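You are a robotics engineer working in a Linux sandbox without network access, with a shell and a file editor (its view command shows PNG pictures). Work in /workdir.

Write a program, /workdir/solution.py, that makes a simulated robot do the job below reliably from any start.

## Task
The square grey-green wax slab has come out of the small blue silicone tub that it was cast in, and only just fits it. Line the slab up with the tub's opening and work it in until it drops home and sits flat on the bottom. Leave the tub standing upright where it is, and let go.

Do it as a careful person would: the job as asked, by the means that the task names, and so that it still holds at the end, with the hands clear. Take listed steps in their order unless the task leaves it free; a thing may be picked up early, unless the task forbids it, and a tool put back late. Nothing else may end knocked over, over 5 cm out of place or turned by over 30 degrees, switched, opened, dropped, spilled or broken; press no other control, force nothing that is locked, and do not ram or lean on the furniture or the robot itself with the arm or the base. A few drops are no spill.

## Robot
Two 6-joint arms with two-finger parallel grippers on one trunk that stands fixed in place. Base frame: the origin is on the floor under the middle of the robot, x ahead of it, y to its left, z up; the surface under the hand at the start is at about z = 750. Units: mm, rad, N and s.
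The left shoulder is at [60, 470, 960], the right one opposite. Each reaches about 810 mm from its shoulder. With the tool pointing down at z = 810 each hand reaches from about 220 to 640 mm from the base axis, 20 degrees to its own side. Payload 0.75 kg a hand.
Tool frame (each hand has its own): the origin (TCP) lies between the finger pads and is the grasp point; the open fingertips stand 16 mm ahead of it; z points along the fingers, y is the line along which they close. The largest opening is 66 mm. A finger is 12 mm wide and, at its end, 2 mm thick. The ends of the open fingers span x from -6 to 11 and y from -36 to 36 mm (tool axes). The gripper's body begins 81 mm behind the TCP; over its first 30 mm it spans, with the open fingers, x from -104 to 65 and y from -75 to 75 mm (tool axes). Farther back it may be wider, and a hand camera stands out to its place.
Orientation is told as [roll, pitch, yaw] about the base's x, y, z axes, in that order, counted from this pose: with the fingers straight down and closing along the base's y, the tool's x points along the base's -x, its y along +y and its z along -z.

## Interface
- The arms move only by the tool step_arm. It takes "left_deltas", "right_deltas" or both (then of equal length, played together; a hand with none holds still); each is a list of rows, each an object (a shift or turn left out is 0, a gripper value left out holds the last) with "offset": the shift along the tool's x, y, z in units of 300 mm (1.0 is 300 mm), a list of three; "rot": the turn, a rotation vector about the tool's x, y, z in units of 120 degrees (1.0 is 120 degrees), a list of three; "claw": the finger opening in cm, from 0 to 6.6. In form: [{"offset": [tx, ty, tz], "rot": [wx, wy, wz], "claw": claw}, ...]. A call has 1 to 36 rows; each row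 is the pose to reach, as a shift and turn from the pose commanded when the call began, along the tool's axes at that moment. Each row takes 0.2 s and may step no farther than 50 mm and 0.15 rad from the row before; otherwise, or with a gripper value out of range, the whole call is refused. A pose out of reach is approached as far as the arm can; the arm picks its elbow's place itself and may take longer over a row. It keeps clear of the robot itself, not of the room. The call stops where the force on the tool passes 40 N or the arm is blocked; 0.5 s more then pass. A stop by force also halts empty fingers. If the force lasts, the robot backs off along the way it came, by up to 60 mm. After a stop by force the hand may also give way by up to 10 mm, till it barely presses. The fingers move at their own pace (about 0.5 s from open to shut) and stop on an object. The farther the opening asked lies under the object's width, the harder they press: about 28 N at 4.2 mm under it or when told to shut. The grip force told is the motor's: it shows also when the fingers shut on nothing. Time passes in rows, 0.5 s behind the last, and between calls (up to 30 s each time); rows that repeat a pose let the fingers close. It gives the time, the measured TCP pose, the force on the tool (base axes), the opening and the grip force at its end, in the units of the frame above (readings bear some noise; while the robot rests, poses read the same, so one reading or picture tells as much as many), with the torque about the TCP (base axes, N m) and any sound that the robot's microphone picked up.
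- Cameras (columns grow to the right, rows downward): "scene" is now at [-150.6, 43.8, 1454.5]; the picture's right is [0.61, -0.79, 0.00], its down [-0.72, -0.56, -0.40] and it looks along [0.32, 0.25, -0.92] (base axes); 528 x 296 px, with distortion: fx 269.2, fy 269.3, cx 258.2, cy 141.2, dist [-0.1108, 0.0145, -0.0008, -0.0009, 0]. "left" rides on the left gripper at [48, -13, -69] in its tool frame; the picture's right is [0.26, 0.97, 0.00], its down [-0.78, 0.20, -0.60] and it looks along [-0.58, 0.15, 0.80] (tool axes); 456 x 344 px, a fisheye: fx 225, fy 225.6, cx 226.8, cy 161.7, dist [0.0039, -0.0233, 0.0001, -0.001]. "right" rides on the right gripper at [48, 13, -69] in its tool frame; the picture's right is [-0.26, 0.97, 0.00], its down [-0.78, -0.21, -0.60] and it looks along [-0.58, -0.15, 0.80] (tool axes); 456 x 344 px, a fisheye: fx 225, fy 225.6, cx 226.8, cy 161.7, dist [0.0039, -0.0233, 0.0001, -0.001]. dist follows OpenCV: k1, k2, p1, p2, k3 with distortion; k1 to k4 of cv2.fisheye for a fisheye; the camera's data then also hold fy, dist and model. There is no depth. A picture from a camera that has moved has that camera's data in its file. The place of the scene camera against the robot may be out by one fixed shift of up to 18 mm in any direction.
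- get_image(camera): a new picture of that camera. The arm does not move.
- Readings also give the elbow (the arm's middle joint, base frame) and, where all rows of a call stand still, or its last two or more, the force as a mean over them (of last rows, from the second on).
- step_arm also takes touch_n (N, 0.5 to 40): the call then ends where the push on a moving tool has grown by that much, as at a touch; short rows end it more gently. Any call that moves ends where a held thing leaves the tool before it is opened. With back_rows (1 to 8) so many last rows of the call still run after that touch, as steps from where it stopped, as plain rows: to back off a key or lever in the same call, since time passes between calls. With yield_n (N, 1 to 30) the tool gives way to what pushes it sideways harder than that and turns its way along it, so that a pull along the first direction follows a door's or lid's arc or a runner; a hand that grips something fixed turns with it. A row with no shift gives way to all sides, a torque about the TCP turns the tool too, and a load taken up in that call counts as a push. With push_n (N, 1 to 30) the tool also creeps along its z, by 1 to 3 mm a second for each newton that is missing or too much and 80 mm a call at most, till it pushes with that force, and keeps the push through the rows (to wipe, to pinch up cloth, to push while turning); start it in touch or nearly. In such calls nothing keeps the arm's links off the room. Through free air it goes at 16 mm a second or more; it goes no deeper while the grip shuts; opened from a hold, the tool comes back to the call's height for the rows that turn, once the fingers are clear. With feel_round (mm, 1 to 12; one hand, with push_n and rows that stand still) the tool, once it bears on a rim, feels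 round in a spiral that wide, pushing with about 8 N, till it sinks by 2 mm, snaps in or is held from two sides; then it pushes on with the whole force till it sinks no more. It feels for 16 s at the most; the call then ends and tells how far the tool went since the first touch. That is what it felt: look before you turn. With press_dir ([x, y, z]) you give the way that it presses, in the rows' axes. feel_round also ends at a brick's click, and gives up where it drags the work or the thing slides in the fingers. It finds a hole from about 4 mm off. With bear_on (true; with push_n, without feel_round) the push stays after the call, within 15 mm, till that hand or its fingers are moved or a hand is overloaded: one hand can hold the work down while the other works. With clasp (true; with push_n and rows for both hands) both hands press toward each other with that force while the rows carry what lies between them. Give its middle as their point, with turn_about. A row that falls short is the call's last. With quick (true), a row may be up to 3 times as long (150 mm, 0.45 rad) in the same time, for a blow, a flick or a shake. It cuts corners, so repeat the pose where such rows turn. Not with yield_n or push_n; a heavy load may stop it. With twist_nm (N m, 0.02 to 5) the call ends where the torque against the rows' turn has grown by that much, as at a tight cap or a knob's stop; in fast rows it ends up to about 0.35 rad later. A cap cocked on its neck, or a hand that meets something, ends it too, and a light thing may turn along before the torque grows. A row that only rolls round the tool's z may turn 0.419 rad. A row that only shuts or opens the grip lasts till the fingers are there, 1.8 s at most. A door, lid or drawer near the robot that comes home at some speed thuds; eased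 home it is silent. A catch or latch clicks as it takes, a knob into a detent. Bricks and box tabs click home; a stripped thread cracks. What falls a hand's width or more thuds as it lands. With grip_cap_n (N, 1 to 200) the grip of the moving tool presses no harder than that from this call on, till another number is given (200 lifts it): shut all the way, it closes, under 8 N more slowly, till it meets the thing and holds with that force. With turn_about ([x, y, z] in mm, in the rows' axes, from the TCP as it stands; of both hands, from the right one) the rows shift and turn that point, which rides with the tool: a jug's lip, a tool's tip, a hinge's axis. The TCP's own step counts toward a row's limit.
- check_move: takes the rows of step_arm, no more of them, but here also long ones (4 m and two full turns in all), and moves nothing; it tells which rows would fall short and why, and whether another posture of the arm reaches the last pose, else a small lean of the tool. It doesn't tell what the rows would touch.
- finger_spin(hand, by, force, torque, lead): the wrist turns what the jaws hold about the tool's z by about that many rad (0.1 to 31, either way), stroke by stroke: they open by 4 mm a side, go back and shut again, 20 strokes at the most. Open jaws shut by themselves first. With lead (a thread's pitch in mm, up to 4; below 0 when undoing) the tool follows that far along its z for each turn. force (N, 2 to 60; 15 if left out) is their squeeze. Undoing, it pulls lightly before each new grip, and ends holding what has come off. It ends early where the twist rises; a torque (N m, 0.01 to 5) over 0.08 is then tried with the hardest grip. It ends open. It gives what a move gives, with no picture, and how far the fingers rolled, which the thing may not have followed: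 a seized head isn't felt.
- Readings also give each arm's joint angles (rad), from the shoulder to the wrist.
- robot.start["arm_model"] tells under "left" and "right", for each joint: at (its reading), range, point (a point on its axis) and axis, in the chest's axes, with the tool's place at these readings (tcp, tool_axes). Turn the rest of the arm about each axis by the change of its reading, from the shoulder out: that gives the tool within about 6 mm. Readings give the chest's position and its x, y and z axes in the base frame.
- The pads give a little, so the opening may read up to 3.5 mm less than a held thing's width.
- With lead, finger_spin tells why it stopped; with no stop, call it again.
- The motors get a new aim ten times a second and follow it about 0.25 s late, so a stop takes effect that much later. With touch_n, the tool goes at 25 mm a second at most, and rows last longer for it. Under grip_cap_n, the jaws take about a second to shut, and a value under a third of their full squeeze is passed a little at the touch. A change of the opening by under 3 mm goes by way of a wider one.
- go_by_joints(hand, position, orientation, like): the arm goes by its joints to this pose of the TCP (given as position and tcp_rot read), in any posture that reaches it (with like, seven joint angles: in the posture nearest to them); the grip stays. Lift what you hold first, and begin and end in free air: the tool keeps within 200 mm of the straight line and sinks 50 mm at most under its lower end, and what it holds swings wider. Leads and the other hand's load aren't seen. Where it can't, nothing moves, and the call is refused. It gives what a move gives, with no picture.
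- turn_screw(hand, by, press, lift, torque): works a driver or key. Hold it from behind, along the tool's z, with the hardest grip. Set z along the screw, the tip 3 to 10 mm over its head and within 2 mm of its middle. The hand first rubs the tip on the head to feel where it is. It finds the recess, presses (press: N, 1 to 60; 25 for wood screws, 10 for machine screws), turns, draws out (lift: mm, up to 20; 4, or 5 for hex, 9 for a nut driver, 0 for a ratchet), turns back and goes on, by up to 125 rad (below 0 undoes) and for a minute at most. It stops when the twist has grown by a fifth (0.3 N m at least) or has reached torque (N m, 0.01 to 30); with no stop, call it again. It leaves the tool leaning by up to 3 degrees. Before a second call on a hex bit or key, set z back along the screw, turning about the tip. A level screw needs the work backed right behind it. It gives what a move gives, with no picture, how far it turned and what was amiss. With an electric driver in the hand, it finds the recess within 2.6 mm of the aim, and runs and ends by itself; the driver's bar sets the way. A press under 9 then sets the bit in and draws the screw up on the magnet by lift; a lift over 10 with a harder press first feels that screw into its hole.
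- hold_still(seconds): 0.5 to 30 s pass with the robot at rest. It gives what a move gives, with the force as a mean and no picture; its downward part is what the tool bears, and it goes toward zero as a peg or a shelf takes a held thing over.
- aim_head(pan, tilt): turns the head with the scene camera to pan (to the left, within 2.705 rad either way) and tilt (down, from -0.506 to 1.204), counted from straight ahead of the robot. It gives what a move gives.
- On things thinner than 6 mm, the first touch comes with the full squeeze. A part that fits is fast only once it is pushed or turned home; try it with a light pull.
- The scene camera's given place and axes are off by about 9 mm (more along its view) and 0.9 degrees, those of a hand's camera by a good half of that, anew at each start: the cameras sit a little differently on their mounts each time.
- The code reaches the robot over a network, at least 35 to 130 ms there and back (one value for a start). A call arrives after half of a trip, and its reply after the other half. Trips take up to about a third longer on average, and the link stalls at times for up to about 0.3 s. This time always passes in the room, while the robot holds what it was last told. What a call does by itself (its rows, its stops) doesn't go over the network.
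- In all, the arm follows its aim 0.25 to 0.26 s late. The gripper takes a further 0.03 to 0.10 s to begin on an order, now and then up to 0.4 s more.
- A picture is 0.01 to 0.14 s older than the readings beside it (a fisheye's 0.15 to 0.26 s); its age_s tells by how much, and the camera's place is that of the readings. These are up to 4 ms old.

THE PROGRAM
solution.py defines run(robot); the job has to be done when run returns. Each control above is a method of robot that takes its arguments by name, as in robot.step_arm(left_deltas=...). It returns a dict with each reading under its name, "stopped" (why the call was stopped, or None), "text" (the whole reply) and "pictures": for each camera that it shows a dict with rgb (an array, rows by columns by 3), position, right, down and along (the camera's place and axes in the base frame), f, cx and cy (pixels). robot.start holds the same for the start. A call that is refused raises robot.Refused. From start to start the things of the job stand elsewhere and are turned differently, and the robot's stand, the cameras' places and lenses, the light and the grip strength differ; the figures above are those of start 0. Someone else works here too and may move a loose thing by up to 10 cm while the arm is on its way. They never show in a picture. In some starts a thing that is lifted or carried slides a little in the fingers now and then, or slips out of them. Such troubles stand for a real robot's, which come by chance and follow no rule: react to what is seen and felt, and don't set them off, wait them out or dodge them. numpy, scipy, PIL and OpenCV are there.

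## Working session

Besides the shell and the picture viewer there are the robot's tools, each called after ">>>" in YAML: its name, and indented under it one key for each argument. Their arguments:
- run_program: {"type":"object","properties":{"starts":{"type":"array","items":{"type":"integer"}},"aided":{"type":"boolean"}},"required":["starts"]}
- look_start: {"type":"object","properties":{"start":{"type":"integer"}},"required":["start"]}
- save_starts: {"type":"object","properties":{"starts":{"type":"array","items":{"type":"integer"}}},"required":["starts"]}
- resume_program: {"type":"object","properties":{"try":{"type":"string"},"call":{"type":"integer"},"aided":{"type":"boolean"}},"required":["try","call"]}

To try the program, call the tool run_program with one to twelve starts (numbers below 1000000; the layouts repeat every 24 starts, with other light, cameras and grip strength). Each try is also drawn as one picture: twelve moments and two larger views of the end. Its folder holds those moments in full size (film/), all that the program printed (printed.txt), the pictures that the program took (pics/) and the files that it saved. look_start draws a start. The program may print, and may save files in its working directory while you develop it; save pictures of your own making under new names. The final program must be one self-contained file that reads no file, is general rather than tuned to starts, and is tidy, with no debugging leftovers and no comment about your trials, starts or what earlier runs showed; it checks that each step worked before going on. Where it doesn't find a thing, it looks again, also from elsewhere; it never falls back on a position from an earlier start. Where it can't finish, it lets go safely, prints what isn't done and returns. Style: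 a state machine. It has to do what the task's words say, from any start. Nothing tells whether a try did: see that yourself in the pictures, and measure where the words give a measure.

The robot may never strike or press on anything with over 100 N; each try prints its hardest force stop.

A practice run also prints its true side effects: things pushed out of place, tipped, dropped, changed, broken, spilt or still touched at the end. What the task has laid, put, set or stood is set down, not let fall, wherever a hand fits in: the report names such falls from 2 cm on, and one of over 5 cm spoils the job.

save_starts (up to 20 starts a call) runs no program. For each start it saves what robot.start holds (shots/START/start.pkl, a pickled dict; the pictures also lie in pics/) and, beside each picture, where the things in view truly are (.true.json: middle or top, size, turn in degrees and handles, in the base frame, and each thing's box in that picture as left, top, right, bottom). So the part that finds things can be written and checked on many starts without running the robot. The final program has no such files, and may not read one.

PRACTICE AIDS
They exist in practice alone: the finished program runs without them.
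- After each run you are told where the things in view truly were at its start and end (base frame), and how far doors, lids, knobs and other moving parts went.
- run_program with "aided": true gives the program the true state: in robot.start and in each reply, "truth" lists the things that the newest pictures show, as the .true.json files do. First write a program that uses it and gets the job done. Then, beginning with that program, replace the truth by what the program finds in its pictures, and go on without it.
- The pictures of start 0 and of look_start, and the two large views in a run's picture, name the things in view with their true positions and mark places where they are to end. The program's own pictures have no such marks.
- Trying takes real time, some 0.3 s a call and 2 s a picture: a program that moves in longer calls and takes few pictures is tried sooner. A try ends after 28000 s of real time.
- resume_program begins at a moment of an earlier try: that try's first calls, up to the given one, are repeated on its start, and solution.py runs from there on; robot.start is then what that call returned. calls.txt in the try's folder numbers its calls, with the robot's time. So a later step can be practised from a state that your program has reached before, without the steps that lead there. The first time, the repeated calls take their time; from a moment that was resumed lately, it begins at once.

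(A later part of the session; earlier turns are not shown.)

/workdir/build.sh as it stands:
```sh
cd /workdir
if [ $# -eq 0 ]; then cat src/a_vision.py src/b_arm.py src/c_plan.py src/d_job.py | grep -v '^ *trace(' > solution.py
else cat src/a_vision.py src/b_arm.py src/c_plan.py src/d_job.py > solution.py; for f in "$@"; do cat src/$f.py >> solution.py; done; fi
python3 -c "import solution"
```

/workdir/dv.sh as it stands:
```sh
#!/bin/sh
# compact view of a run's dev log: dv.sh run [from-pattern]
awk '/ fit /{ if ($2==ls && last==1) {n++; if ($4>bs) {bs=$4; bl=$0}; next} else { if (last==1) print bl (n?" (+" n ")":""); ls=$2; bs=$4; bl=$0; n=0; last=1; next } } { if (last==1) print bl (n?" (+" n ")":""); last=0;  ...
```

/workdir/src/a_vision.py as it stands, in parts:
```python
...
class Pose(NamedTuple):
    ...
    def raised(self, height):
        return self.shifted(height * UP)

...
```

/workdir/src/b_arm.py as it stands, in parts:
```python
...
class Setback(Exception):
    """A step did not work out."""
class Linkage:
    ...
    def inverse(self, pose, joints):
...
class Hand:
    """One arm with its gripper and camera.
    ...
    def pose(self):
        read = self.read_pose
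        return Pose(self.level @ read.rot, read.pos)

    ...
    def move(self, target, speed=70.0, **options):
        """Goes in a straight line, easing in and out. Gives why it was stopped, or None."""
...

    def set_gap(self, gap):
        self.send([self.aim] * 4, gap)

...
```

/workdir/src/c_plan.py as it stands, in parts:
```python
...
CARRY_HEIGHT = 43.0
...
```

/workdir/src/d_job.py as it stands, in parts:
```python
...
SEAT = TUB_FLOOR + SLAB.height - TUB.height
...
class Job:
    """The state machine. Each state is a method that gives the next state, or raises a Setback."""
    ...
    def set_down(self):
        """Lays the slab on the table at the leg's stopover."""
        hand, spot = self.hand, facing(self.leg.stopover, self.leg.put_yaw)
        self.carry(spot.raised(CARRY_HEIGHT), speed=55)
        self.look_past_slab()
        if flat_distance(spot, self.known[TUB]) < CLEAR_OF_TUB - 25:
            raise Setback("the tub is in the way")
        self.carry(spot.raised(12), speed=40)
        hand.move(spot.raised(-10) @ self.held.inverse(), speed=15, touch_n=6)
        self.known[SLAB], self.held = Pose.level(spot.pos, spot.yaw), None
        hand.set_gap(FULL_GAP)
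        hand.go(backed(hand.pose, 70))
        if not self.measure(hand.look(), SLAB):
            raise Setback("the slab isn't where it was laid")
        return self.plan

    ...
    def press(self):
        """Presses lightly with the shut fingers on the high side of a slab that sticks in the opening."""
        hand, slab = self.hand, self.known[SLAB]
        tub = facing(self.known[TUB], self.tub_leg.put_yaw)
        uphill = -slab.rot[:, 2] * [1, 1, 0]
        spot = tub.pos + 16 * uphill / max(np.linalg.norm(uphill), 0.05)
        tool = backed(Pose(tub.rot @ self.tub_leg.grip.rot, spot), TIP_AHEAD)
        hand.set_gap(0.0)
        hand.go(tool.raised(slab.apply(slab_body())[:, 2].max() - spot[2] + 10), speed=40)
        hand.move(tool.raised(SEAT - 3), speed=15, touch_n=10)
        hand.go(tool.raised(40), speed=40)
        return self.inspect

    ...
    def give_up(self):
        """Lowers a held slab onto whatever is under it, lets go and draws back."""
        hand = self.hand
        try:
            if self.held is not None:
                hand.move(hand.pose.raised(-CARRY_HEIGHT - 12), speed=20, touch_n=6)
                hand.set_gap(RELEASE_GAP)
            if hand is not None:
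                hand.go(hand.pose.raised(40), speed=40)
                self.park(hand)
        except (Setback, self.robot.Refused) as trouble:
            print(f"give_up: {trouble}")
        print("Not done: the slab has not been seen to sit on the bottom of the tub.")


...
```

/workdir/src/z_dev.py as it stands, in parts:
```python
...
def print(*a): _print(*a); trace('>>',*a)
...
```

>>> run_program:
  starts: [5090,5031,5136,5053,5094,5111,5063,5086]
  aided: false

```text
start 5090: the program ran to its end; ended at 72 s after 34 calls; force stops 0; side effects: none; picture: runs/025_start5090/film.png
truly, at the start (base frame, mm): grey-green wax slab middle [410.0, 197.0, 759.0], turned 46.0 degrees; blue tub top [293.0, 54.0, 754.0], turned -131.0 degrees; tabbed wick middle [550.0, 315.0, 785.0], turned -90.0 degrees; brown mailer box middle [502.0, 400.0, 763.0], turned -88.0 degrees; round candle glass middle [510.0, 260.0, 773.0], turned -90.0 degrees; blue silicone tub middle [293.0, 54.0, 764.0], turned -131.0 degrees; tabbed wick middle [582.0, 327.0, 785.0], turned -90.0 degrees; tabbed wick middle [614.0, 339.0, 785.0], turned -90.0 degrees; seven-cup succulent mould middle [511.0, -63.0, 836.0], turned -80.0 degrees; rubber stamp middle [610.0, 400.0, 789.0], turned -85.0 degrees; round candle glass middle [600.0, 265.0, 773.0], turned -90.0 degrees; kitchen scale tare button middle [489.0, 70.0, 769.0], slid to -0.0 (shut 0.0, open 2.0); ink pad middle [550.0, 545.0, 758.0], turned -90.0 degrees; plain pink glass candle middle [775.0, 420.0, 1018.0], turned -90.0 degrees; cup of lavender buds middle [780.0, 250.0, 1018.0], turned -90.0 degrees; tool case lid middle [573.0, -75.0, 815.0], turned to -0.0 degrees (shut 0.0, open 100.0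)
truly, at the end (base frame, mm): grey-green wax slab middle [292.0, 54.0, 763.0], turned 49.0 degrees; blue tub top [293.0, 54.0, 754.0], turned -131.0 degrees; brown mailer box middle [502.0, 400.0, 763.0], turned -88.0 degrees; round candle glass middle [510.0, 260.0, 773.0], turned -90.0 degrees; tabbed wick middle [550.0, 315.0, 785.0], turned -90.0 degrees; pink heart mould middle [534.0, -241.0, 756.0], turned -87.0 degrees; flat daisy mould middle [523.0, -461.0, 755.0], turned -77.0 degrees; tabbed wick middle [582.0, 327.0, 785.0], turned -90.0 degrees; small flower mould middle [484.0, -533.0, 756.0], turned -65.0 degrees; blue silicone tub middle [293.0, 54.0, 764.0], turned -131.0 degrees; tabbed wick middle [614.0, 339.0, 785.0], turned -90.0 degrees; lime wax heart middle [626.0, -333.0, 810.0], turned 159.0 degrees; round candle glass middle [600.0, 265.0, 773.0], turned -90.0 degrees; rubber stamp middle [610.0, 400.0, 789.0], turned -85.0 degrees; rose-shaped wax succulent middle [601.0, -368.0, 759.0], turned -90.0 degrees; seven-cup succulent mould middle [511.0, -63.0, 836.0], turned -80.0 degrees
truly, parts that move: kitchen scale tare button slides from 0 (shut) to 2 (open) mm: -0 at the start, -0 to -0 on the way, -0 at the end; tool case lid turns from 0 (shut) to 100 (open) degrees: -0 at the start, -0 to -0 on the way, -0 at the end
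Done: the slab sits flat on the bottom of the upright tub, and the hands are clear.

start 5031: the program ran to its end; ended at 62 s after 36 calls; force stops 0; side effects: none; picture: runs/025_start5031/film.png
truly, at the start (base frame, mm): grey-green wax slab middle [364.0, 174.0, 759.0], turned -171.0 degrees; blue tub top [358.0, 55.0, 754.0], turned 3.0 degrees; blue silicone tub middle [358.0, 55.0, 764.0], turned 3.0 degrees; round candle glass middle [610.0, 310.0, 773.0], turned -90.0 degrees; brown mailer box middle [602.0, 450.0, 763.0], turned -88.0 degrees; tabbed wick middle [650.0, 365.0, 785.0], turned -90.0 degrees; seven-cup succulent mould middle [611.0, -13.0, 836.0], turned -80.0 degrees; tabbed wick middle [682.0, 377.0, 785.0], turned -90.0 degrees; kitchen scale tare button middle [589.0, 120.0, 769.0], slid to -0.0 (shut 0.0, open 2.0); tabbed wick middle [714.0, 389.0, 785.0], turned -90.0 degrees; round candle glass middle [700.0, 315.0, 773.0], turned -90.0 degrees; rubber stamp middle [710.0, 450.0, 789.0], turned -85.0 degrees; tool case lid middle [673.0, -25.0, 815.0], turned to -0.0 degrees (shut 0.0, open 100.0); ink pad middle [650.0, 595.0, 758.0], turned -90.0 degrees; kitchen scale middle [675.0, 175.0, 759.0], turned -90.0 degrees; white tool case middle [673.0, -25.0, 778.0], turned -90.0 degrees
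truly, at the end (base frame, mm): grey-green wax slab middle [358.0, 56.0, 763.0], turned -179.0 degrees; blue tub top [358.0, 55.0, 754.0], turned 3.0 degrees; blue silicone tub middle [358.0, 55.0, 764.0], turned 3.0 degrees; round candle glass middle [610.0, 310.0, 773.0], turned -90.0 degrees; brown mailer box middle [602.0, 450.0, 763.0], turned -88.0 degrees; small flower mould middle [584.0, -483.0, 756.0], turned -65.0 degrees; flat daisy mould middle [623.0, -411.0, 755.0], turned -77.0 degrees; cactus mould middle [588.0, -538.0, 769.0], turned -90.0 degrees; kitchen scale tare button middle [589.0, 120.0, 769.0], slid to -0.0 (shut 0.0, open 2.0); pink heart mould middle [634.0, -191.0, 756.0], turned -87.0 degrees; round candle glass middle [700.0, 315.0, 773.0], turned -90.0 degrees
truly, parts that move: kitchen scale tare button slides from 0 (shut) to 2 (open) mm: -0 at the start, -0 to -0 on the way, -0 at the end; tool case lid turns from 0 (shut) to 100 (open) degrees: -0 at the start, -0 to -0 on the way, -0 at the end
Done: the slab sits flat on the bottom of the upright tub, and the hands are clear.

start 5136: the program ran to its end; ended at 70 s after 34 calls; force stops 0; side effects: none; picture: runs/025_start5136/film.png
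truly, at the start (base frame, mm): grey-green wax slab middle [252.0, 229.0, 759.0], turned 100.0 degrees; blue tub top [361.0, 18.0, 754.0], turned 80.0 degrees; seven-cup succulent mould middle [511.0, -13.0, 836.0], turned -80.0 degrees; blue silicone tub middle [361.0, 18.0, 764.0], turned 80.0 degrees; tool case lid middle [573.0, -25.0, 815.0], turned to -0.0 degrees (shut 0.0, open 100.0); kitchen scale tare button middle [489.0, 120.0, 769.0], slid to -0.0 (shut 0.0, open 2.0); round candle glass middle [510.0, 310.0, 773.0], turned -90.0 degrees; tabbed wick middle [550.0, 365.0, 785.0], turned -90.0 degrees; white tool case middle [573.0, -25.0, 778.0], turned -90.0 degrees; brown mailer box middle [502.0, 450.0, 763.0], turned -88.0 degrees; tabbed wick middle [582.0, 377.0, 785.0], turned -90.0 degrees; pink heart mould middle [534.0, -191.0, 756.0], turned -87.0 degrees; tabbed wick middle [614.0, 389.0, 785.0], turned -90.0 degrees; round candle glass middle [600.0, 315.0, 773.0], turned -90.0 degrees; rubber stamp middle [610.0, 450.0, 789.0], turned -85.0 degrees; kitchen scale middle [575.0, 175.0, 759.0], turned -90.0 degrees
truly, at the end (base frame, mm): grey-green wax slab middle [360.0, 17.0, 763.0], turned 80.0 degrees; blue tub top [361.0, 18.0, 754.0], turned 80.0 degrees; round candle glass middle [510.0, 310.0, 773.0], turned -90.0 degrees; brown mailer box middle [502.0, 450.0, 763.0], turned -88.0 degrees; small flower mould middle [484.0, -483.0, 756.0], turned -65.0 degrees; flat daisy mould middle [523.0, -411.0, 755.0], turned -77.0 degrees; cactus mould middle [488.0, -538.0, 769.0], turned -90.0 degrees; pink heart mould middle [534.0, -191.0, 756.0], turned -87.0 degrees; round candle glass middle [600.0, 315.0, 773.0], turned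 -90.0 degrees; rose-shaped wax succulent middle [601.0, -318.0, 759.0], turned -90.0 degrees; pointed wax succulent middle [602.0, -349.0, 758.0], turned -90.0 degrees; lime wax heart middle [626.0, -283.0, 810.0], turned 159.0 degrees; lime wax heart middle [632.0, -296.0, 803.0], turned 77.0 degrees; kitchen scale middle [575.0, 175.0, 759.0], turned -90.0 degrees; sage wax heart middle [640.0, -332.0, 803.0], turned 99.0 degrees; rubber stamp middle [610.0, 450.0, 789.0], turned -85.0 degrees
truly, parts that move: tool case lid turns from 0 (shut) to 100 (open) degrees: -0 at the start, -0 to -0 on the way, -0 at the end; kitchen scale tare button slides from 0 (shut) to 2 (open) mm: -0 at the start, -0 to -0 on the way, -0 at the end
Done: the slab sits flat on the bottom of the upright tub, and the hands are clear.

start 5053: the program ran to its end; ended at 65 s after 35 calls; force stops 0; side effects: none; picture: runs/025_start5053/film.png
truly, at the start (base frame, mm): grey-green wax slab middle [337.0, 2.0, 759.0], turned -100.0 degrees; blue tub top [427.0, -49.0, 754.0], turned -119.0 degrees; blue silicone tub middle [427.0, -49.0, 764.0], turned -119.0 degrees; kitchen scale tare button middle [539.0, 120.0, 769.0], slid to -0.0 (shut 0.0, open 2.0); seven-cup succulent mould middle [561.0, -13.0, 836.0], turned -80.0 degrees; round candle glass middle [560.0, 310.0, 773.0], turned -90.0 degrees; tool case lid middle [623.0, -25.0, 815.0], turned to -0.0 degrees (shut 0.0, open 100.0); kitchen scale middle [625.0, 175.0, 759.0], turned -90.0 degrees; white tool case middle [623.0, -25.0, 778.0], turned -90.0 degrees; pink heart mould middle [584.0, -191.0, 756.0], turned -87.0 degrees; round candle glass middle [650.0, 315.0, 773.0],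 turned -90.0 degrees; tabbed wick middle [632.0, 377.0, 785.0], turned -90.0 degrees
truly, at the end (base frame, mm): grey-green wax slab middle [428.0, -47.0, 763.0], turned -118.0 degrees; blue tub top [428.0, -48.0, 754.0], turned -118.0 degrees; round candle glass middle [560.0, 310.0, 773.0], turned -90.0 degrees; brown mailer box middle [552.0, 450.0, 763.0], turned -88.0 degrees; small flower mould middle [534.0, -483.0, 756.0], turned -65.0 degrees; flat daisy mould middle [573.0, -411.0, 755.0], turned -77.0 degrees; blue silicone tub middle [428.0, -48.0, 764.0], turned -118.0 degrees; cactus mould middle [538.0, -538.0, 769.0], turned -90.0 degrees; kitchen scale tare button middle [539.0, 120.0, 769.0], slid to -0.0 (shut 0.0, open 2.0); pink heart mould middle [584.0, -191.0, 756.0], turned -87.0 degrees; tabbed wick middle [632.0, 377.0, 785.0], turned -90.0 degrees; round candle glass middle [650.0, 315.0, 773.0], turned -90.0 degrees; rose-shaped wax succulent middle [651.0, -318.0, 759.0], turned -90.0 degrees; pointed wax succulent middle [652.0, -349.0, 758.0], turned -90.0 degrees; tabbed wick middle [664.0, 389.0, 785.0], turned -90.0 degrees; lime wax heart middle [676.0, -283.0, 810.0], turned 159.0 degrees
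truly, parts that move: kitchen scale tare button slides from 0 (shut) to 2 (open) mm: -0 at the start, -0 to -0 on the way, -0 at the end; tool case lid turns from 0 (shut) to 100 (open) degrees: -0 at the start, -0 to -0 on the way, -0 at the end
Done: the slab sits flat on the bottom of the upright tub, and the hands are clear.

start 5094: the program ran to its end; ended at 73 s after 34 calls; force stops 0; side effects: none; picture: runs/025_start5094/film.png
truly, at the start (base frame, mm): grey-green wax slab middle [404.0, 60.0, 759.0], turned 115.0 degrees; blue tub top [348.0, -68.0, 754.0], turned 104.0 degrees; seven-cup succulent mould middle [511.0, -63.0, 836.0], turned -80.0 degrees; blue silicone tub middle [348.0, -68.0, 764.0], turned 104.0 degrees; round candle glass middle [510.0, 260.0, 773.0], turned -90.0 degrees; tabbed wick middle [550.0, 315.0, 785.0], turned -90.0 degrees; tool case lid middle [573.0, -75.0, 815.0], turned to -0.0 degrees (shut 0.0, open 100.0); kitchen scale middle [575.0, 125.0, 759.0], turned -90.0 degrees; tabbed wick middle [582.0, 327.0, 785.0], turned -90.0 degrees; round candle glass middle [600.0, 265.0, 773.0], turned -90.0 degrees; white tool case middle [573.0, -75.0, 778.0], turned -90.0 degrees; brown mailer box middle [502.0, 400.0, 763.0], turned -88.0 degrees; pink heart mould middle [534.0, -241.0, 756.0], turned -87.0 degrees; tabbed wick middle [614.0, 339.0, 785.0], turned -90.0 degrees; cedar oil bottle middle [760.0, 160.0, 1018.0], turned -170.0 degrees; cedar oil bottle cap middle [760.0, 160.0, 1055.0], turned -170.0 degrees
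truly, at the end (base frame, mm): grey-green wax slab middle [348.0, -70.0, 763.0], turned 105.0 degrees; blue tub top [348.0, -68.0, 754.0], turned 104.0 degrees; brown mailer box middle [502.0, 400.0, 763.0], turned -88.0 degrees; round candle glass middle [510.0, 260.0, 773.0], turned -90.0 degrees; tabbed wick middle [550.0, 315.0, 785.0], turned -90.0 degrees; pink heart mould middle [534.0, -241.0, 756.0], turned -87.0 degrees; flat daisy mould middle [523.0, -461.0, 755.0], turned -77.0 degrees; tabbed wick middle [582.0, 327.0, 785.0], turned -90.0 degrees; blue silicone tub middle [348.0, -68.0, 764.0], turned 104.0 degrees; lime wax heart middle [626.0, -333.0, 810.0], turned 159.0 degrees; tabbed wick middle [614.0, 339.0, 785.0], turned -90.0 degrees; rose-shaped wax succulent middle [601.0, -368.0, 759.0], turned -90.0 degrees; rubber stamp middle [610.0, 400.0, 789.0], turned -85.0 degrees; round candle glass middle [600.0, 265.0, 773.0], turned -90.0 degrees; cactus mould middle [487.0, -588.0, 769.0], turned -90.0 degrees; seven-cup succulent mould middle [511.0, -63.0, 836.0], turned -80.0 degrees
truly, parts that move: tool case lid turns from 0 (shut) to 100 (open) degrees: -0 at the start, -0 to -0 on the way, -0 at the end; kitchen scale tare button slides from 0 (shut) to 2 (open) mm: -0 at the start, -0 to -0 on the way, -0 at the end
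Done: the slab sits flat on the bottom of the upright tub, and the hands are clear.

start 5111: the program ran to its end; ended at 106 s after 53 calls; force stops 0; side effects: none; picture: runs/025_start5111/film.png
truly, at the start (base frame, mm): grey-green wax slab middle [468.0, 199.0, 759.0], turned 137.0 degrees; blue tub top [414.0, -139.0, 754.0], turned -163.0 degrees; round candle glass middle [610.0, 260.0, 773.0], turned -90.0 degrees; tabbed wick middle [650.0, 315.0, 785.0], turned -90.0 degrees; brown mailer box middle [602.0, 400.0, 763.0], turned -88.0 degrees; tabbed wick middle [682.0, 327.0, 785.0], turned -90.0 degrees; blue silicone tub middle [414.0, -139.0, 764.0], turned -163.0 degrees; round candle glass middle [700.0, 265.0, 773.0], turned -90.0 degrees; kitchen scale middle [675.0, 125.0, 759.0], turned -90.0 degrees; tabbed wick middle [714.0, 339.0, 785.0], turned -90.0 degrees; seven-cup succulent mould middle [611.0, -63.0, 836.0], turned -80.0 degrees; rubber stamp middle [710.0, 400.0, 789.0], turned -85.0 degrees; order card middle [778.0, 266.0, 751.0], its own corners [[751.0, 306.0, 750.0], [751.0, 226.0, 750.0], [806.0, 226.0, 750.0], [806.0, 306.0, 750.0]], 100% lying open; tool case lid middle [673.0, -75.0, 815.0], turned to -0.0 degrees (shut 0.0, open 100.0); ink pad middle [650.0, 545.0, 758.0], turned -90.0 degrees; cedar oil bottle middle [860.0, 160.0, 1018.0], turned -170.0 degrees
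truly, at the end (base frame, mm): grey-green wax slab middle [414.0, -140.0, 763.0], turned 108.0 degrees; blue tub top [414.0, -139.0, 754.0], turned -163.0 degrees; blue silicone tub middle [414.0, -139.0, 764.0], turned -163.0 degrees; brown mailer box middle [602.0, 400.0, 763.0], turned -88.0 degrees; round candle glass middle [610.0, 260.0, 773.0], turned -90.0 degrees; flat daisy mould middle [623.0, -461.0, 755.0], turned -77.0 degrees; small flower mould middle [584.0, -533.0, 756.0], turned -65.0 degrees; pink heart mould middle [634.0, -241.0, 756.0], turned -87.0 degrees; cactus mould middle [587.0, -588.0, 769.0], turned -90.0 degrees; seven-cup succulent mould middle [611.0, -63.0, 836.0], turned -80.0 degrees; kitchen scale tare button middle [589.0, 70.0, 769.0], slid to -0.0 (shut 0.0, open 2.0); ink pad middle [650.0, 545.0, 758.0], turned -90.0 degrees; rose-shaped wax succulent middle [701.0, -368.0, 759.0], turned -90.0 degrees
truly, parts that move: tool case lid turns from 0 (shut) to 100 (open) degrees: -0 at the start, -0 to -0 on the way, -0 at the end; kitchen scale tare button slides from 0 (shut) to 2 (open) mm: -0 at the start, -0 to -0 on the way, -0 at the end
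Done: the slab sits flat on the bottom of the upright tub, and the hands are clear.

start 5063: the program ran to its end; ended at 107 s after 55 calls; force stops 0; side effects: none; picture: runs/025_start5063/film.png
truly, at the start (base frame, mm): grey-green wax slab middle [468.0, 199.0, 759.0], turned 137.0 degrees; blue tub top [414.0, -139.0, 754.0], turned -163.0 degrees; blue silicone tub middle [414.0, -139.0, 764.0], turned -163.0 degrees; seven-cup succulent mould middle [611.0, -63.0, 836.0], turned -80.0 degrees; round candle glass middle [610.0, 260.0, 773.0], turned -90.0 degrees; tool case lid middle [673.0, -75.0, 815.0], turned to -0.0 degrees (shut 0.0, open 100.0); pink heart mould middle [634.0, -241.0, 756.0], turned -87.0 degrees
truly, at the end (base frame, mm): grey-green wax slab middle [414.0, -140.0, 763.0], turned 107.0 degrees; blue tub top [414.0, -139.0, 754.0], turned -163.0 degrees; blue silicone tub middle [414.0, -139.0, 764.0], turned -163.0 degrees; brown mailer box middle [602.0, 400.0, 763.0], turned -88.0 degrees; round candle glass middle [610.0, 260.0, 773.0], turned -90.0 degrees; flat daisy mould middle [623.0, -461.0, 755.0], turned -77.0 degrees; small flower mould middle [584.0, -533.0, 756.0], turned -65.0 degrees; pink heart mould middle [634.0, -241.0, 756.0], turned -87.0 degrees; cactus mould middle [587.0, -588.0, 769.0], turned -90.0 degrees; seven-cup succulent mould middle [611.0, -63.0, 836.0], turned -80.0 degrees; kitchen scale tare button middle [589.0, 70.0, 769.0], slid to -0.0 (shut 0.0, open 2.0); ink pad middle [650.0, 545.0, 758.0], turned -90.0 degrees; rose-shaped wax succulent middle [701.0, -368.0, 759.0], turned -90.0 degrees
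truly, parts that move: tool case lid turns from 0 (shut) to 100 (open) degrees: -0 at the start, -0 to -0 on the way, -0 at the end; kitchen scale tare button slides from 0 (shut) to 2 (open) mm: -0 at the start, -0 to -0 on the way, -0 at the end
Done: the slab sits flat on the bottom of the upright tub, and the hands are clear.

start 5086: the program ran to its end; ended at 104 s after 53 calls; force stops 0; side effects: none; picture: runs/025_start5086/film.png
truly, at the start (base frame, mm): grey-green wax slab middle [373.0, 133.0, 759.0], turned 17.0 degrees; blue tub top [419.0, -136.0, 754.0], turned 21.0 degrees; blue silicone tub middle [419.0, -136.0, 764.0], turned 21.0 degrees; seven-cup succulent mould middle [561.0, -113.0, 836.0], turned -80.0 degrees; tool case lid middle [623.0, -125.0, 815.0], turned to -0.0 degrees (shut 0.0, open 100.0); kitchen scale tare button middle [539.0, 20.0, 769.0], slid to -0.0 (shut 0.0, open 2.0); white tool case middle [623.0, -125.0, 778.0], turned -90.0 degrees; pink heart mould middle [584.0, -291.0, 756.0], turned -87.0 degrees; round candle glass middle [560.0, 210.0, 773.0], turned -90.0 degrees; tabbed wick middle [600.0, 265.0, 785.0], turned -90.0 degrees; plain white heart tealight middle [699.0, -204.0, 764.0], turned -90.0 degrees; green wax cactus middle [678.0, -295.0, 764.0], turned -82.0 degrees; kitchen scale middle [625.0, 75.0, 759.0], turned -90.0 degrees; brown mailer box middle [552.0, 350.0, 763.0], turned -88.0 degrees; lime wax heart middle [676.0, -383.0, 810.0], turned 159.0 degrees; ochre wax heart middle [666.0, -352.0, 754.0], turned 110.0 degrees
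truly, at the end (base frame, mm): grey-green wax slab middle [418.0, -136.0, 763.0], turned -69.0 degrees; blue tub top [419.0, -136.0, 754.0], turned 21.0 degrees; blue silicone tub middle [419.0, -136.0, 764.0], turned 21.0 degrees; brown mailer box middle [552.0, 350.0, 763.0], turned -88.0 degrees; round candle glass middle [560.0, 210.0, 773.0], turned -90.0 degrees; pink heart mould middle [584.0, -291.0, 756.0], turned -87.0 degrees; tabbed wick middle [600.0, 265.0, 785.0], turned -90.0 degrees; seven-cup succulent mould middle [561.0, -113.0, 836.0], turned -80.0 degrees; flat daisy mould middle [573.0, -511.0, 755.0], turned -77.0 degrees; ink pad middle [600.0, 495.0, 758.0], turned -90.0 degrees; tabbed wick middle [632.0, 277.0, 785.0], turned -90.0 degrees; small flower mould middle [534.0, -583.0, 756.0], turned -65.0 degrees; rubber stamp middle [660.0, 350.0, 789.0], turned -85.0 degrees; lime wax heart middle [676.0, -383.0, 810.0], turned 159.0 degrees; tabbed wick middle [664.0, 289.0, 785.0], turned -90.0 degrees; rose-shaped wax succulent middle [651.0, -418.0, 759.0], turned -90.0 degrees
truly, parts that move: tool case lid turns from 0 (shut) to 100 (open) degrees: -0 at the start, -0 to -0 on the way, -0 at the end; kitchen scale tare button slides from 0 (shut) to 2 (open) mm: -0 at the start, -0 to -0 on the way, -0 at the end
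Done: the slab sits flat on the bottom of the upright tub, and the hands are clear.
```

```bash
cd /workdir; ls runs | sed 's/_.*//' | uniq -c | tail -5; python3 sm.py runs/025_*; grep -h "^>>" runs/025_*/dev.txt | sort | uniq -c
```

```text
      8 014
      8 015
      4 016
     12 017
      8 025
025_start5031 l8F minshare s0.92 t0.94 F19 stops0 snd0 takes5 ins2 last('1.5', '2.3') heldrange[0.4 1.5 0.2 0.  0.9] [('-6.4', '0.8', '0.3')] 
025_start5053 r8F minshare s0.91 t0.93 F26 stops0 snd0 takes3 ins2 last('1.3', '2.7') heldrange[0.2 2.  2.9 0.3 0.8] [('-5.1', '0.4', '0.7')] 
025_start5063 l16T r16F minshare s0.89 t0.19 F27 stops1 snd0 takes6 ins2 last('0.5', '3.1') heldrange[1.  0.7 0.7 0.5 1.5] [('-5.4', '0.9', '0.3')] set_down
025_start5086 l8T r16F minshare s0.84 t0.73 F23 stops1 snd0 takes6 ins2 last('0.9', '2.1') heldrange[0.9 1.7 0.7 0.5 9.4] [('-5.6', '0.2', '0.9')] set_down
025_start5090 l-0F minshare s0.95 t0.92 F19 stops0 snd0 takes3 ins2 last('1.1', '1.3') heldrange[0.1 2.  0.2 0.3 1.1] [('-6.0', '1.1', '0.2')] 
025_start5094 r24F minshare s0.73 t0.86 F26 stops0 snd0 takes3 ins2 last('1.8', '2.1') heldrange[1.8 1.5 1.8 2.1 1.6] [('-5.7', '1.4', '1.7')] 
025_start5111 l16T r16F minshare s0.87 t0.71 F26 stops1 snd0 takes6 ins2 last('0.2', '2.1') heldrange[2.6 0.6 0.9 0.2 1.1] [('-5.9', '0.7', '0.4')] set_down
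025_start5136 l-0F minshare s0.86 t0.87 F27 stops0 snd0 takes3 ins2 last('1.6', '3.6') heldrange[0.7 0.1 5.5 0.2 0.8] [('-6.1', '1.0', '0.7')] 
      8 >> Done: the slab sits flat on the bottom of the upright tub, and the hands are clear.
```

```bash
cd /workdir; ./dv.sh runs/025_start5063 | grep -B5 -A2 "tub share 0.19" | cut -c1-140; cat > src/y_give.py <<'EOF'


Job.MOST_SETBACKS=0
def line_up(self): raise Setback("staged")
Job.line_up=line_up
EOF
sh build.sh y_give z_dev
```

```text
#15 t26.9 move left [473. 190. 813.] err [-1.2  0.9 -2.8] [ 0.2  0.5 -0.1] F[-0.9, 0.3, -9.9] gap51.8
== set_down left pitch16 relay=True held [ 0.3 -0.7 -6.6] yaw0.0 lean15.8
#16 t32.3 move left [437. -15. 810.] err [ 2.1  2.3 -0.3] [0.3 0.1 0.3] F[-16.2, 21.6, 1.1] gap51.8
#17 pic left
fit slab share 0.90 [441.4 -11.  803. ] yaw-44.0 lean0.9
fit tub share 0.19 [424.1 -96.2 791.8] yaw62.0 lean0.3 (+21)
#18 t36.7 move left [435. -18. 779.] err [ 0.5 -1.1 -1.6] [ 0.2 -0.3 -0.3] F[3.3, -3.1, 4.2] gap51.8
#19 STOP stopped in row 3 (left hand): the force on the tool changed by as much as was asked; the commanded pose now lies on the row's line,
```

>>> run_program:
  starts: [7]
  aided: true

```text
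start 7: the program ran to its end; ended at 49 s after 26 calls; force stops 0; side effects: none; picture: runs/026_start7/film.png
truly, at the start (base frame, mm): grey-green wax slab middle [372.0, 51.0, 759.0], turned 32.0 degrees; blue tub top [338.0, -160.0, 754.0], turned -164.0 degrees; blue silicone tub middle [338.0, -160.0, 764.0], turned -164.0 degrees; seven-cup succulent mould middle [611.0, -113.0, 836.0], turned -80.0 degrees; kitchen scale tare button middle [589.0, 20.0, 769.0], slid to -0.0 (shut 0.0, open 2.0); round candle glass middle [610.0, 210.0, 773.0], turned -90.0 degrees; tool case lid middle [673.0, -125.0, 815.0], turned to -0.0 degrees (shut 0.0, open 100.0); kitchen scale middle [675.0, 75.0, 759.0], turned -90.0 degrees; pink heart mould middle [634.0, -291.0, 756.0], turned -87.0 degrees; white tool case middle [673.0, -125.0, 778.0], turned -90.0 degrees; brown mailer box middle [602.0, 350.0, 763.0], turned -88.0 degrees; round candle glass middle [700.0, 215.0, 773.0], turned -90.0 degrees
truly, at the end (base frame, mm): grey-green wax slab middle [340.0, -160.0, 763.0], turned 17.0 degrees; blue tub top [338.0, -160.0, 754.0], turned -164.0 degrees; blue silicone tub middle [338.0, -160.0, 764.0], turned -164.0 degrees; brown mailer box middle [602.0, 350.0, 763.0], turned -88.0 degrees; round candle glass middle [610.0, 210.0, 773.0], turned -90.0 degrees; pink heart mould middle [634.0, -291.0, 756.0], turned -87.0 degrees; seven-cup succulent mould middle [611.0, -113.0, 836.0], turned -80.0 degrees; ink pad middle [650.0, 495.0, 758.0], turned -90.0 degrees; flat daisy mould middle [623.0, -511.0, 755.0], turned -77.0 degrees; rubber stamp middle [710.0, 350.0, 789.0], turned -85.0 degrees
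truly, parts that move: kitchen scale tare button slides from 0 (shut) to 2 (open) mm: -0 at the start, -0 to -0 on the way, -0 at the end; tool case lid turns from 0 (shut) to 100 (open) degrees: -0 at the start, -0 to -0 on the way, -0 at the end
line_up: staged
Not done: the slab has not been seen to sit on the bottom of the tub.
```

```bash
cd /workdir; python3 - <<'EOF'
import glob,re
for r in sorted(glob.glob('runs/01[2-6]_*')+glob.glob('runs/025_*')):
    t=open(r+'/dev.txt').read()
    for m in re.finditer(r'== set_down.*?(?===|\Z)',t,re.S):
        b=m.group(0); mv=re.findall(r'move \w+ \[.*?\] err \[ *\S+ +\S+ +(\S+?) *\]',b); row=re.findall(r'STOP stopped in row (\d+)',b)
        pic=re.findall(r'pic \w+ slab \[\S+ \S+ (\S+)\]',b); tz=re.findall(r'move \w+ \[ *\S+ +\S+ +(\S+?) *\]',b)
        if len(mv)>2:
            true=(float(pic[0])-759.5-(float(tz[0])+float(mv[0])-float(tz[2])-float(mv[2]))) if pic else float('nan')
            print(r[5:],'row',row,'believed gap %.1f'%(float(mv[2])-10),'true gap %.1f'%true)
EOF
```

```text
012_start932 row ['3'] believed gap 9.0 true gap 5.5
013_start240015 row ['3'] believed gap 11.2 true gap 15.6
013_start242407 row ['6'] believed gap 2.7 true gap 6.6
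013_start244821 row ['7'] believed gap 5.9 true gap 1.0
013_start247210 row ['5'] believed gap 3.9 true gap 3.6
013_start249616 row ['8'] believed gap 1.3 true gap -1.0
014_start256824 row ['4'] believed gap 9.7 true gap 5.2
014_start259226 row ['8'] believed gap -0.1 true gap -1.2
014_start261637 row ['6'] believed gap 3.0 true gap 4.3
014_start264028 row ['5'] believed gap 5.5 true gap 5.8
014_start266425 row ['8'] believed gap 0.1 true gap -1.8
016_start254442 row ['4'] believed gap 10.0 true gap 3.7
016_start254442 row ['8'] believed gap 2.5 true gap -1.3
016_start278439 row ['9'] believed gap -4.1 true gap 0.7
016_start280826 row ['5'] believed gap 4.5 true gap 1.7
016_start283207 row ['7'] believed gap 0.2 true gap -0.2
025_start5063 row ['3'] believed gap 6.9 true gap nan
025_start5086 row ['6'] believed gap 5.4 true gap nan
025_start5111 row ['4'] believed gap 4.7 true gap nan
```

```bash
cd /workdir; python3 - <<'EOF'
s=open('src/b_arm.py').read()
s=s.replace('''    def set_gap(self, gap):''','''    def bear_down(self, target):
        """Goes down till something is in the way. Friction can pass for a touch, so only a lack of headway counts."""
        for _ in range(5):
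            height = self.pose.pos[2]
            if not self.move(target, speed=15, touch_n=6) or height - self.pose.pos[2] < 1.0:
                return

    def set_gap(self, gap):''')
open('src/b_arm.py','w').write(s)
s=open('src/d_job.py').read()
s=s.replace("hand.move(spot.raised(-10) @ self.held.inverse(), speed=15, touch_n=6)","hand.bear_down(spot.raised(-10) @ self.held.inverse())")
s=s.replace("hand.move(tool.raised(SEAT - 3), speed=15, touch_n=10)","hand.bear_down(tool.raised(SEAT - 3))")
s=s.replace("hand.move(hand.pose.raised(-CARRY_HEIGHT - 12), speed=20, touch_n=6)","hand.bear_down(hand.pose.raised(-CARRY_HEIGHT - 12))")
open('src/d_job.py','w').write(s)
EOF
grep -n "bear_down" src/*.py; cat > src/y_gap.py <<'EOF'


_bd=Hand.bear_down
def _bd2(self,t):
    _bd(self,t); self.robot.get_image(camera=self.side)
Hand.bear_down=_bd2
EOF
sh build.sh y_prov y_gap z_dev
```

```text
src/b_arm.py:180:    def bear_down(self, target):
src/d_job.py:316:        hand.bear_down(spot.raised(-10) @ self.held.inverse())
src/d_job.py:428:        hand.bear_down(tool.raised(SEAT - 3))
src/d_job.py:456:                hand.bear_down(hand.pose.raised(-CARRY_HEIGHT - 12))
```

>>> run_program:
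  starts: [932,5063,5086,240015,278439]
  aided: true

```text
start 932: the program ran to its end; ended at 96 s after 56 calls; force stops 0; side effects: none; picture: runs/027_start932/film.png
truly, at the start (base frame, mm): grey-green wax slab middle [435.0, 191.0, 759.0], turned -86.0 degrees; blue tub top [388.0, -158.0, 754.0], turned 23.0 degrees; blue silicone tub middle [388.0, -158.0, 764.0], turned 23.0 degrees; seven-cup succulent mould middle [611.0, -63.0, 836.0], turned -80.0 degrees; round candle glass middle [610.0, 260.0, 773.0], turned -90.0 degrees; tool case lid middle [673.0, -75.0, 815.0], turned to -0.0 degrees (shut 0.0, open 100.0); pink heart mould middle [634.0, -241.0, 756.0], turned -87.0 degrees; white tool case middle [673.0, -75.0, 778.0], turned -90.0 degrees; tabbed wick middle [650.0, 315.0, 785.0], turned -90.0 degrees; brown mailer box middle [602.0, 400.0, 763.0], turned -88.0 degrees; kitchen scale middle [675.0, 125.0, 759.0], turned -90.0 degrees; round candle glass middle [700.0, 265.0, 773.0], turned -90.0 degrees; green wax cactus middle [728.0, -245.0, 764.0], turned -82.0 degrees; plain white heart tealight middle [749.0, -153.0, 764.0], turned -90.0 degrees; rose-shaped wax succulent middle [701.0, -368.0, 759.0], turned -90.0 degrees; tulip glass of lime hearts middle [736.0, -339.0, 777.0], turned -39.0 degrees
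truly, at the end (base frame, mm): grey-green wax slab middle [387.0, -158.0, 763.0], turned -157.0 degrees; blue tub top [388.0, -158.0, 754.0], turned 23.0 degrees; blue silicone tub middle [388.0, -158.0, 764.0], turned 23.0 degrees; brown mailer box middle [602.0, 400.0, 763.0], turned -88.0 degrees; round candle glass middle [610.0, 260.0, 773.0], turned -90.0 degrees; flat daisy mould middle [623.0, -461.0, 755.0], turned -77.0 degrees; small flower mould middle [585.0, -533.0, 756.0], turned -65.0 degrees; pink heart mould middle [634.0, -241.0, 756.0], turned -87.0 degrees; cactus mould middle [588.0, -588.0, 769.0], turned -90.0 degrees; seven-cup succulent mould middle [611.0, -63.0, 836.0], turned -80.0 degrees; kitchen scale tare button middle [589.0, 70.0, 769.0], slid to -0.0 (shut 0.0, open 2.0); ink pad middle [650.0, 545.0, 758.0], turned -90.0 degrees; round candle glass middle [700.0, 265.0, 773.0], turned -90.0 degrees; rose-shaped wax succulent middle [701.0, -368.0, 759.0], turned -90.0 degrees
truly, parts that move: tool case lid turns from 0 (shut) to 100 (open) degrees: -0 at the start, -0 to -0 on the way, -0 at the end; kitchen scale tare button slides from 0 (shut) to 2 (open) mm: -0 at the start, -0 to -0 on the way, -0 at the end
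Done: the slab sits flat on the bottom of the upright tub, and the hands are clear.

start 5063: the program ran to its end; ended at 101 s after 57 calls; force stops 0; side effects: none; picture: runs/027_start5063/film.png
truly, at the start (base frame, mm): grey-green wax slab middle [468.0, 199.0, 759.0], turned 137.0 degrees; blue tub top [414.0, -139.0, 754.0], turned -163.0 degrees; blue silicone tub middle [414.0, -139.0, 764.0], turned -163.0 degrees; seven-cup succulent mould middle [611.0, -63.0, 836.0], turned -80.0 degrees; round candle glass middle [610.0, 260.0, 773.0], turned -90.0 degrees; tool case lid middle [673.0, -75.0, 815.0], turned to -0.0 degrees (shut 0.0, open 100.0); pink heart mould middle [634.0, -241.0, 756.0], turned -87.0 degrees
truly, at the end (base frame, mm): grey-green wax slab middle [414.0, -140.0, 763.0], turned 107.0 degrees; blue tub top [414.0, -139.0, 754.0], turned -162.0 degrees; blue silicone tub middle [414.0, -139.0, 764.0], turned -162.0 degrees; brown mailer box middle [602.0, 400.0, 763.0], turned -88.0 degrees; round candle glass middle [610.0, 260.0, 773.0], turned -90.0 degrees; flat daisy mould middle [623.0, -461.0, 755.0], turned -77.0 degrees; small flower mould middle [584.0, -533.0, 756.0], turned -65.0 degrees; pink heart mould middle [634.0, -241.0, 756.0], turned -87.0 degrees; cactus mould middle [587.0, -588.0, 769.0], turned -90.0 degrees; seven-cup succulent mould middle [611.0, -63.0, 836.0], turned -80.0 degrees; kitchen scale tare button middle [589.0, 70.0, 769.0], slid to -0.0 (shut 0.0, open 2.0); ink pad middle [650.0, 545.0, 758.0], turned -90.0 degrees; rose-shaped wax succulent middle [701.0, -368.0, 759.0], turned -90.0 degrees
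truly, parts that move: tool case lid turns from 0 (shut) to 100 (open) degrees: -0 at the start, -0 to -0 on the way, -0 at the end; kitchen scale tare button slides from 0 (shut) to 2 (open) mm: -0 at the start, -0 to -0 on the way, -0 at the end
Done: the slab sits flat on the bottom of the upright tub, and the hands are clear.

start 5086: the program ran to its end; ended at 99 s after 55 calls; force stops 0; side effects: none; picture: runs/027_start5086/film.png
truly, at the start (base frame, mm): grey-green wax slab middle [373.0, 133.0, 759.0], turned 17.0 degrees; blue tub top [419.0, -136.0, 754.0], turned 21.0 degrees; blue silicone tub middle [419.0, -136.0, 764.0], turned 21.0 degrees; seven-cup succulent mould middle [561.0, -113.0, 836.0], turned -80.0 degrees; tool case lid middle [623.0, -125.0, 815.0], turned to -0.0 degrees (shut 0.0, open 100.0); kitchen scale tare button middle [539.0, 20.0, 769.0], slid to -0.0 (shut 0.0, open 2.0); white tool case middle [623.0, -125.0, 778.0], turned -90.0 degrees; pink heart mould middle [584.0, -291.0, 756.0], turned -87.0 degrees; round candle glass middle [560.0, 210.0, 773.0], turned -90.0 degrees; tabbed wick middle [600.0, 265.0, 785.0], turned -90.0 degrees; plain white heart tealight middle [699.0, -204.0, 764.0], turned -90.0 degrees; green wax cactus middle [678.0, -295.0, 764.0], turned -82.0 degrees; kitchen scale middle [625.0, 75.0, 759.0], turned -90.0 degrees; brown mailer box middle [552.0, 350.0, 763.0], turned -88.0 degrees; lime wax heart middle [676.0, -383.0, 810.0], turned 159.0 degrees; ochre wax heart middle [666.0, -352.0, 754.0], turned 110.0 degrees
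truly, at the end (base frame, mm): grey-green wax slab middle [418.0, -136.0, 763.0], turned -69.0 degrees; blue tub top [419.0, -136.0, 754.0], turned 21.0 degrees; blue silicone tub middle [419.0, -136.0, 764.0], turned 21.0 degrees; brown mailer box middle [552.0, 350.0, 763.0], turned -88.0 degrees; round candle glass middle [560.0, 210.0, 773.0], turned -90.0 degrees; pink heart mould middle [584.0, -291.0, 756.0], turned -87.0 degrees; tabbed wick middle [600.0, 265.0, 785.0], turned -90.0 degrees; seven-cup succulent mould middle [561.0, -113.0, 836.0], turned -80.0 degrees; ink pad middle [600.0, 495.0, 758.0], turned -90.0 degrees; flat daisy mould middle [573.0, -511.0, 755.0], turned -77.0 degrees; tabbed wick middle [632.0, 277.0, 785.0], turned -90.0 degrees; small flower mould middle [534.0, -583.0, 756.0], turned -65.0 degrees; rubber stamp middle [660.0, 350.0, 789.0], turned -85.0 degrees; lime wax heart middle [676.0, -383.0, 810.0], turned 159.0 degrees; tabbed wick middle [664.0, 289.0, 785.0], turned -90.0 degrees; rose-shaped wax succulent middle [651.0, -418.0, 759.0], turned -90.0 degrees
truly, parts that move: tool case lid turns from 0 (shut) to 100 (open) degrees: -0 at the start, -0 to -0 on the way, -0 at the end; kitchen scale tare button slides from 0 (shut) to 2 (open) mm: -0 at the start, -0 to -0 on the way, -0 at the end
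Done: the slab sits flat on the bottom of the upright tub, and the hands are clear.

start 240015: the program ran to its end; ended at 146 s after 82 calls; force stops 0; side effects: none; picture: runs/027_start240015/film.png
truly, at the start (base frame, mm): grey-green wax slab middle [364.0, 174.0, 759.0], turned -171.0 degrees; blue tub top [358.0, 55.0, 754.0], turned 3.0 degrees; blue silicone tub middle [358.0, 55.0, 764.0], turned 3.0 degrees; seven-cup succulent mould middle [611.0, -13.0, 836.0], turned -80.0 degrees; kitchen scale tare button middle [589.0, 120.0, 769.0], slid to -0.0 (shut 0.0, open 2.0); round candle glass middle [610.0, 310.0, 773.0], turned -90.0 degrees; brown mailer box middle [602.0, 450.0, 763.0], turned -88.0 degrees; tabbed wick middle [650.0, 365.0, 785.0], turned -90.0 degrees; tool case lid middle [673.0, -25.0, 815.0], turned to -0.0 degrees (shut 0.0, open 100.0); tabbed wick middle [682.0, 377.0, 785.0], turned -90.0 degrees; white tool case middle [673.0, -25.0, 778.0], turned -90.0 degrees; round candle glass middle [700.0, 315.0, 773.0], turned -90.0 degrees; pink heart mould middle [634.0, -191.0, 756.0], turned -87.0 degrees; rubber stamp middle [710.0, 450.0, 789.0], turned -85.0 degrees
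truly, at the end (base frame, mm): grey-green wax slab middle [358.0, 56.0, 763.0], turned 94.0 degrees; blue tub top [358.0, 56.0, 754.0], turned 3.0 degrees; blue silicone tub middle [358.0, 56.0, 764.0], turned 3.0 degrees; round candle glass middle [610.0, 310.0, 773.0], turned -90.0 degrees; small flower mould middle [584.0, -483.0, 756.0], turned -65.0 degrees; brown mailer box middle [602.0, 450.0, 763.0], turned -88.0 degrees; flat daisy mould middle [623.0, -411.0, 755.0], turned -77.0 degrees; cactus mould middle [588.0, -538.0, 769.0], turned -90.0 degrees; kitchen scale tare button middle [589.0, 120.0, 769.0], slid to -0.0 (shut 0.0, open 2.0); pink heart mould middle [634.0, -191.0, 756.0], turned -87.0 degrees; tabbed wick middle [682.0, 377.0, 785.0], turned -90.0 degrees; round candle glass middle [700.0, 315.0, 773.0], turned -90.0 degrees; heat dial middle [628.0, -584.0, 778.0], turned to 0.0 degrees (shut 0.0, open 252.0)
truly, parts that move: kitchen scale tare button slides from 0 (shut) to 2 (open) mm: -0 at the start, -0 to -0 on the way, -0 at the end; tool case lid turns from 0 (shut) to 100 (open) degrees: -0 at the start, -0 to -0 on the way, -0 at the end; heat dial turns from 0 (shut) to 252 (open) degrees: 0 at the start, 0 to 0 on the way, 0 at the end
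find_tub: the slab is not between the fingers
Done: the slab sits flat on the bottom of the upright tub, and the hands are clear.

start 278439: the program ran to its end; ended at 157 s after 93 calls; force stops 0; side effects: none; picture: runs/027_start278439/film.png
truly, at the start (base frame, mm): grey-green wax slab middle [364.0, 174.0, 759.0], turned -171.0 degrees; blue tub top [358.0, 55.0, 754.0], turned 3.0 degrees; blue silicone tub middle [358.0, 55.0, 764.0], turned 3.0 degrees; kitchen scale tare button middle [589.0, 120.0, 769.0], slid to -0.0 (shut 0.0, open 2.0); round candle glass middle [610.0, 310.0, 773.0], turned -90.0 degrees; seven-cup succulent mould middle [611.0, -13.0, 836.0], turned -80.0 degrees; brown mailer box middle [602.0, 450.0, 763.0], turned -88.0 degrees; kitchen scale middle [675.0, 175.0, 759.0], turned -90.0 degrees
truly, at the end (base frame, mm): grey-green wax slab middle [358.0, 56.0, 763.0], turned 93.0 degrees; blue tub top [357.0, 56.0, 754.0], turned 2.0 degrees; blue silicone tub middle [357.0, 56.0, 764.0], turned 2.0 degrees; round candle glass middle [610.0, 310.0, 773.0], turned -90.0 degrees; brown mailer box middle [602.0, 450.0, 763.0], turned -88.0 degrees; small flower mould middle [584.0, -483.0, 756.0], turned -65.0 degrees; flat daisy mould middle [623.0, -411.0, 755.0], turned -77.0 degrees; cactus mould middle [588.0, -538.0, 769.0], turned -90.0 degrees; kitchen scale tare button middle [589.0, 120.0, 769.0], slid to -0.0 (shut 0.0, open 2.0); pink heart mould middle [634.0, -191.0, 756.0], turned -87.0 degrees; round candle glass middle [700.0, 315.0, 773.0], turned -90.0 degrees
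truly, parts that move: kitchen scale tare button slides from 0 (shut) to 2 (open) mm: -0 at the start, -0 to -0 on the way, -0 at the end; tool case lid turns from 0 (shut) to 100 (open) degrees: -0 at the start, -0 to -0 on the way, -0 at the end; heat dial turns from 0 (shut) to 252 (open) degrees: 0 at the start, 0 to 0 on the way, 0 at the end
find_tub: the slab is not between the fingers
Done: the slab sits flat on the bottom of the upright tub, and the hands are clear.
```

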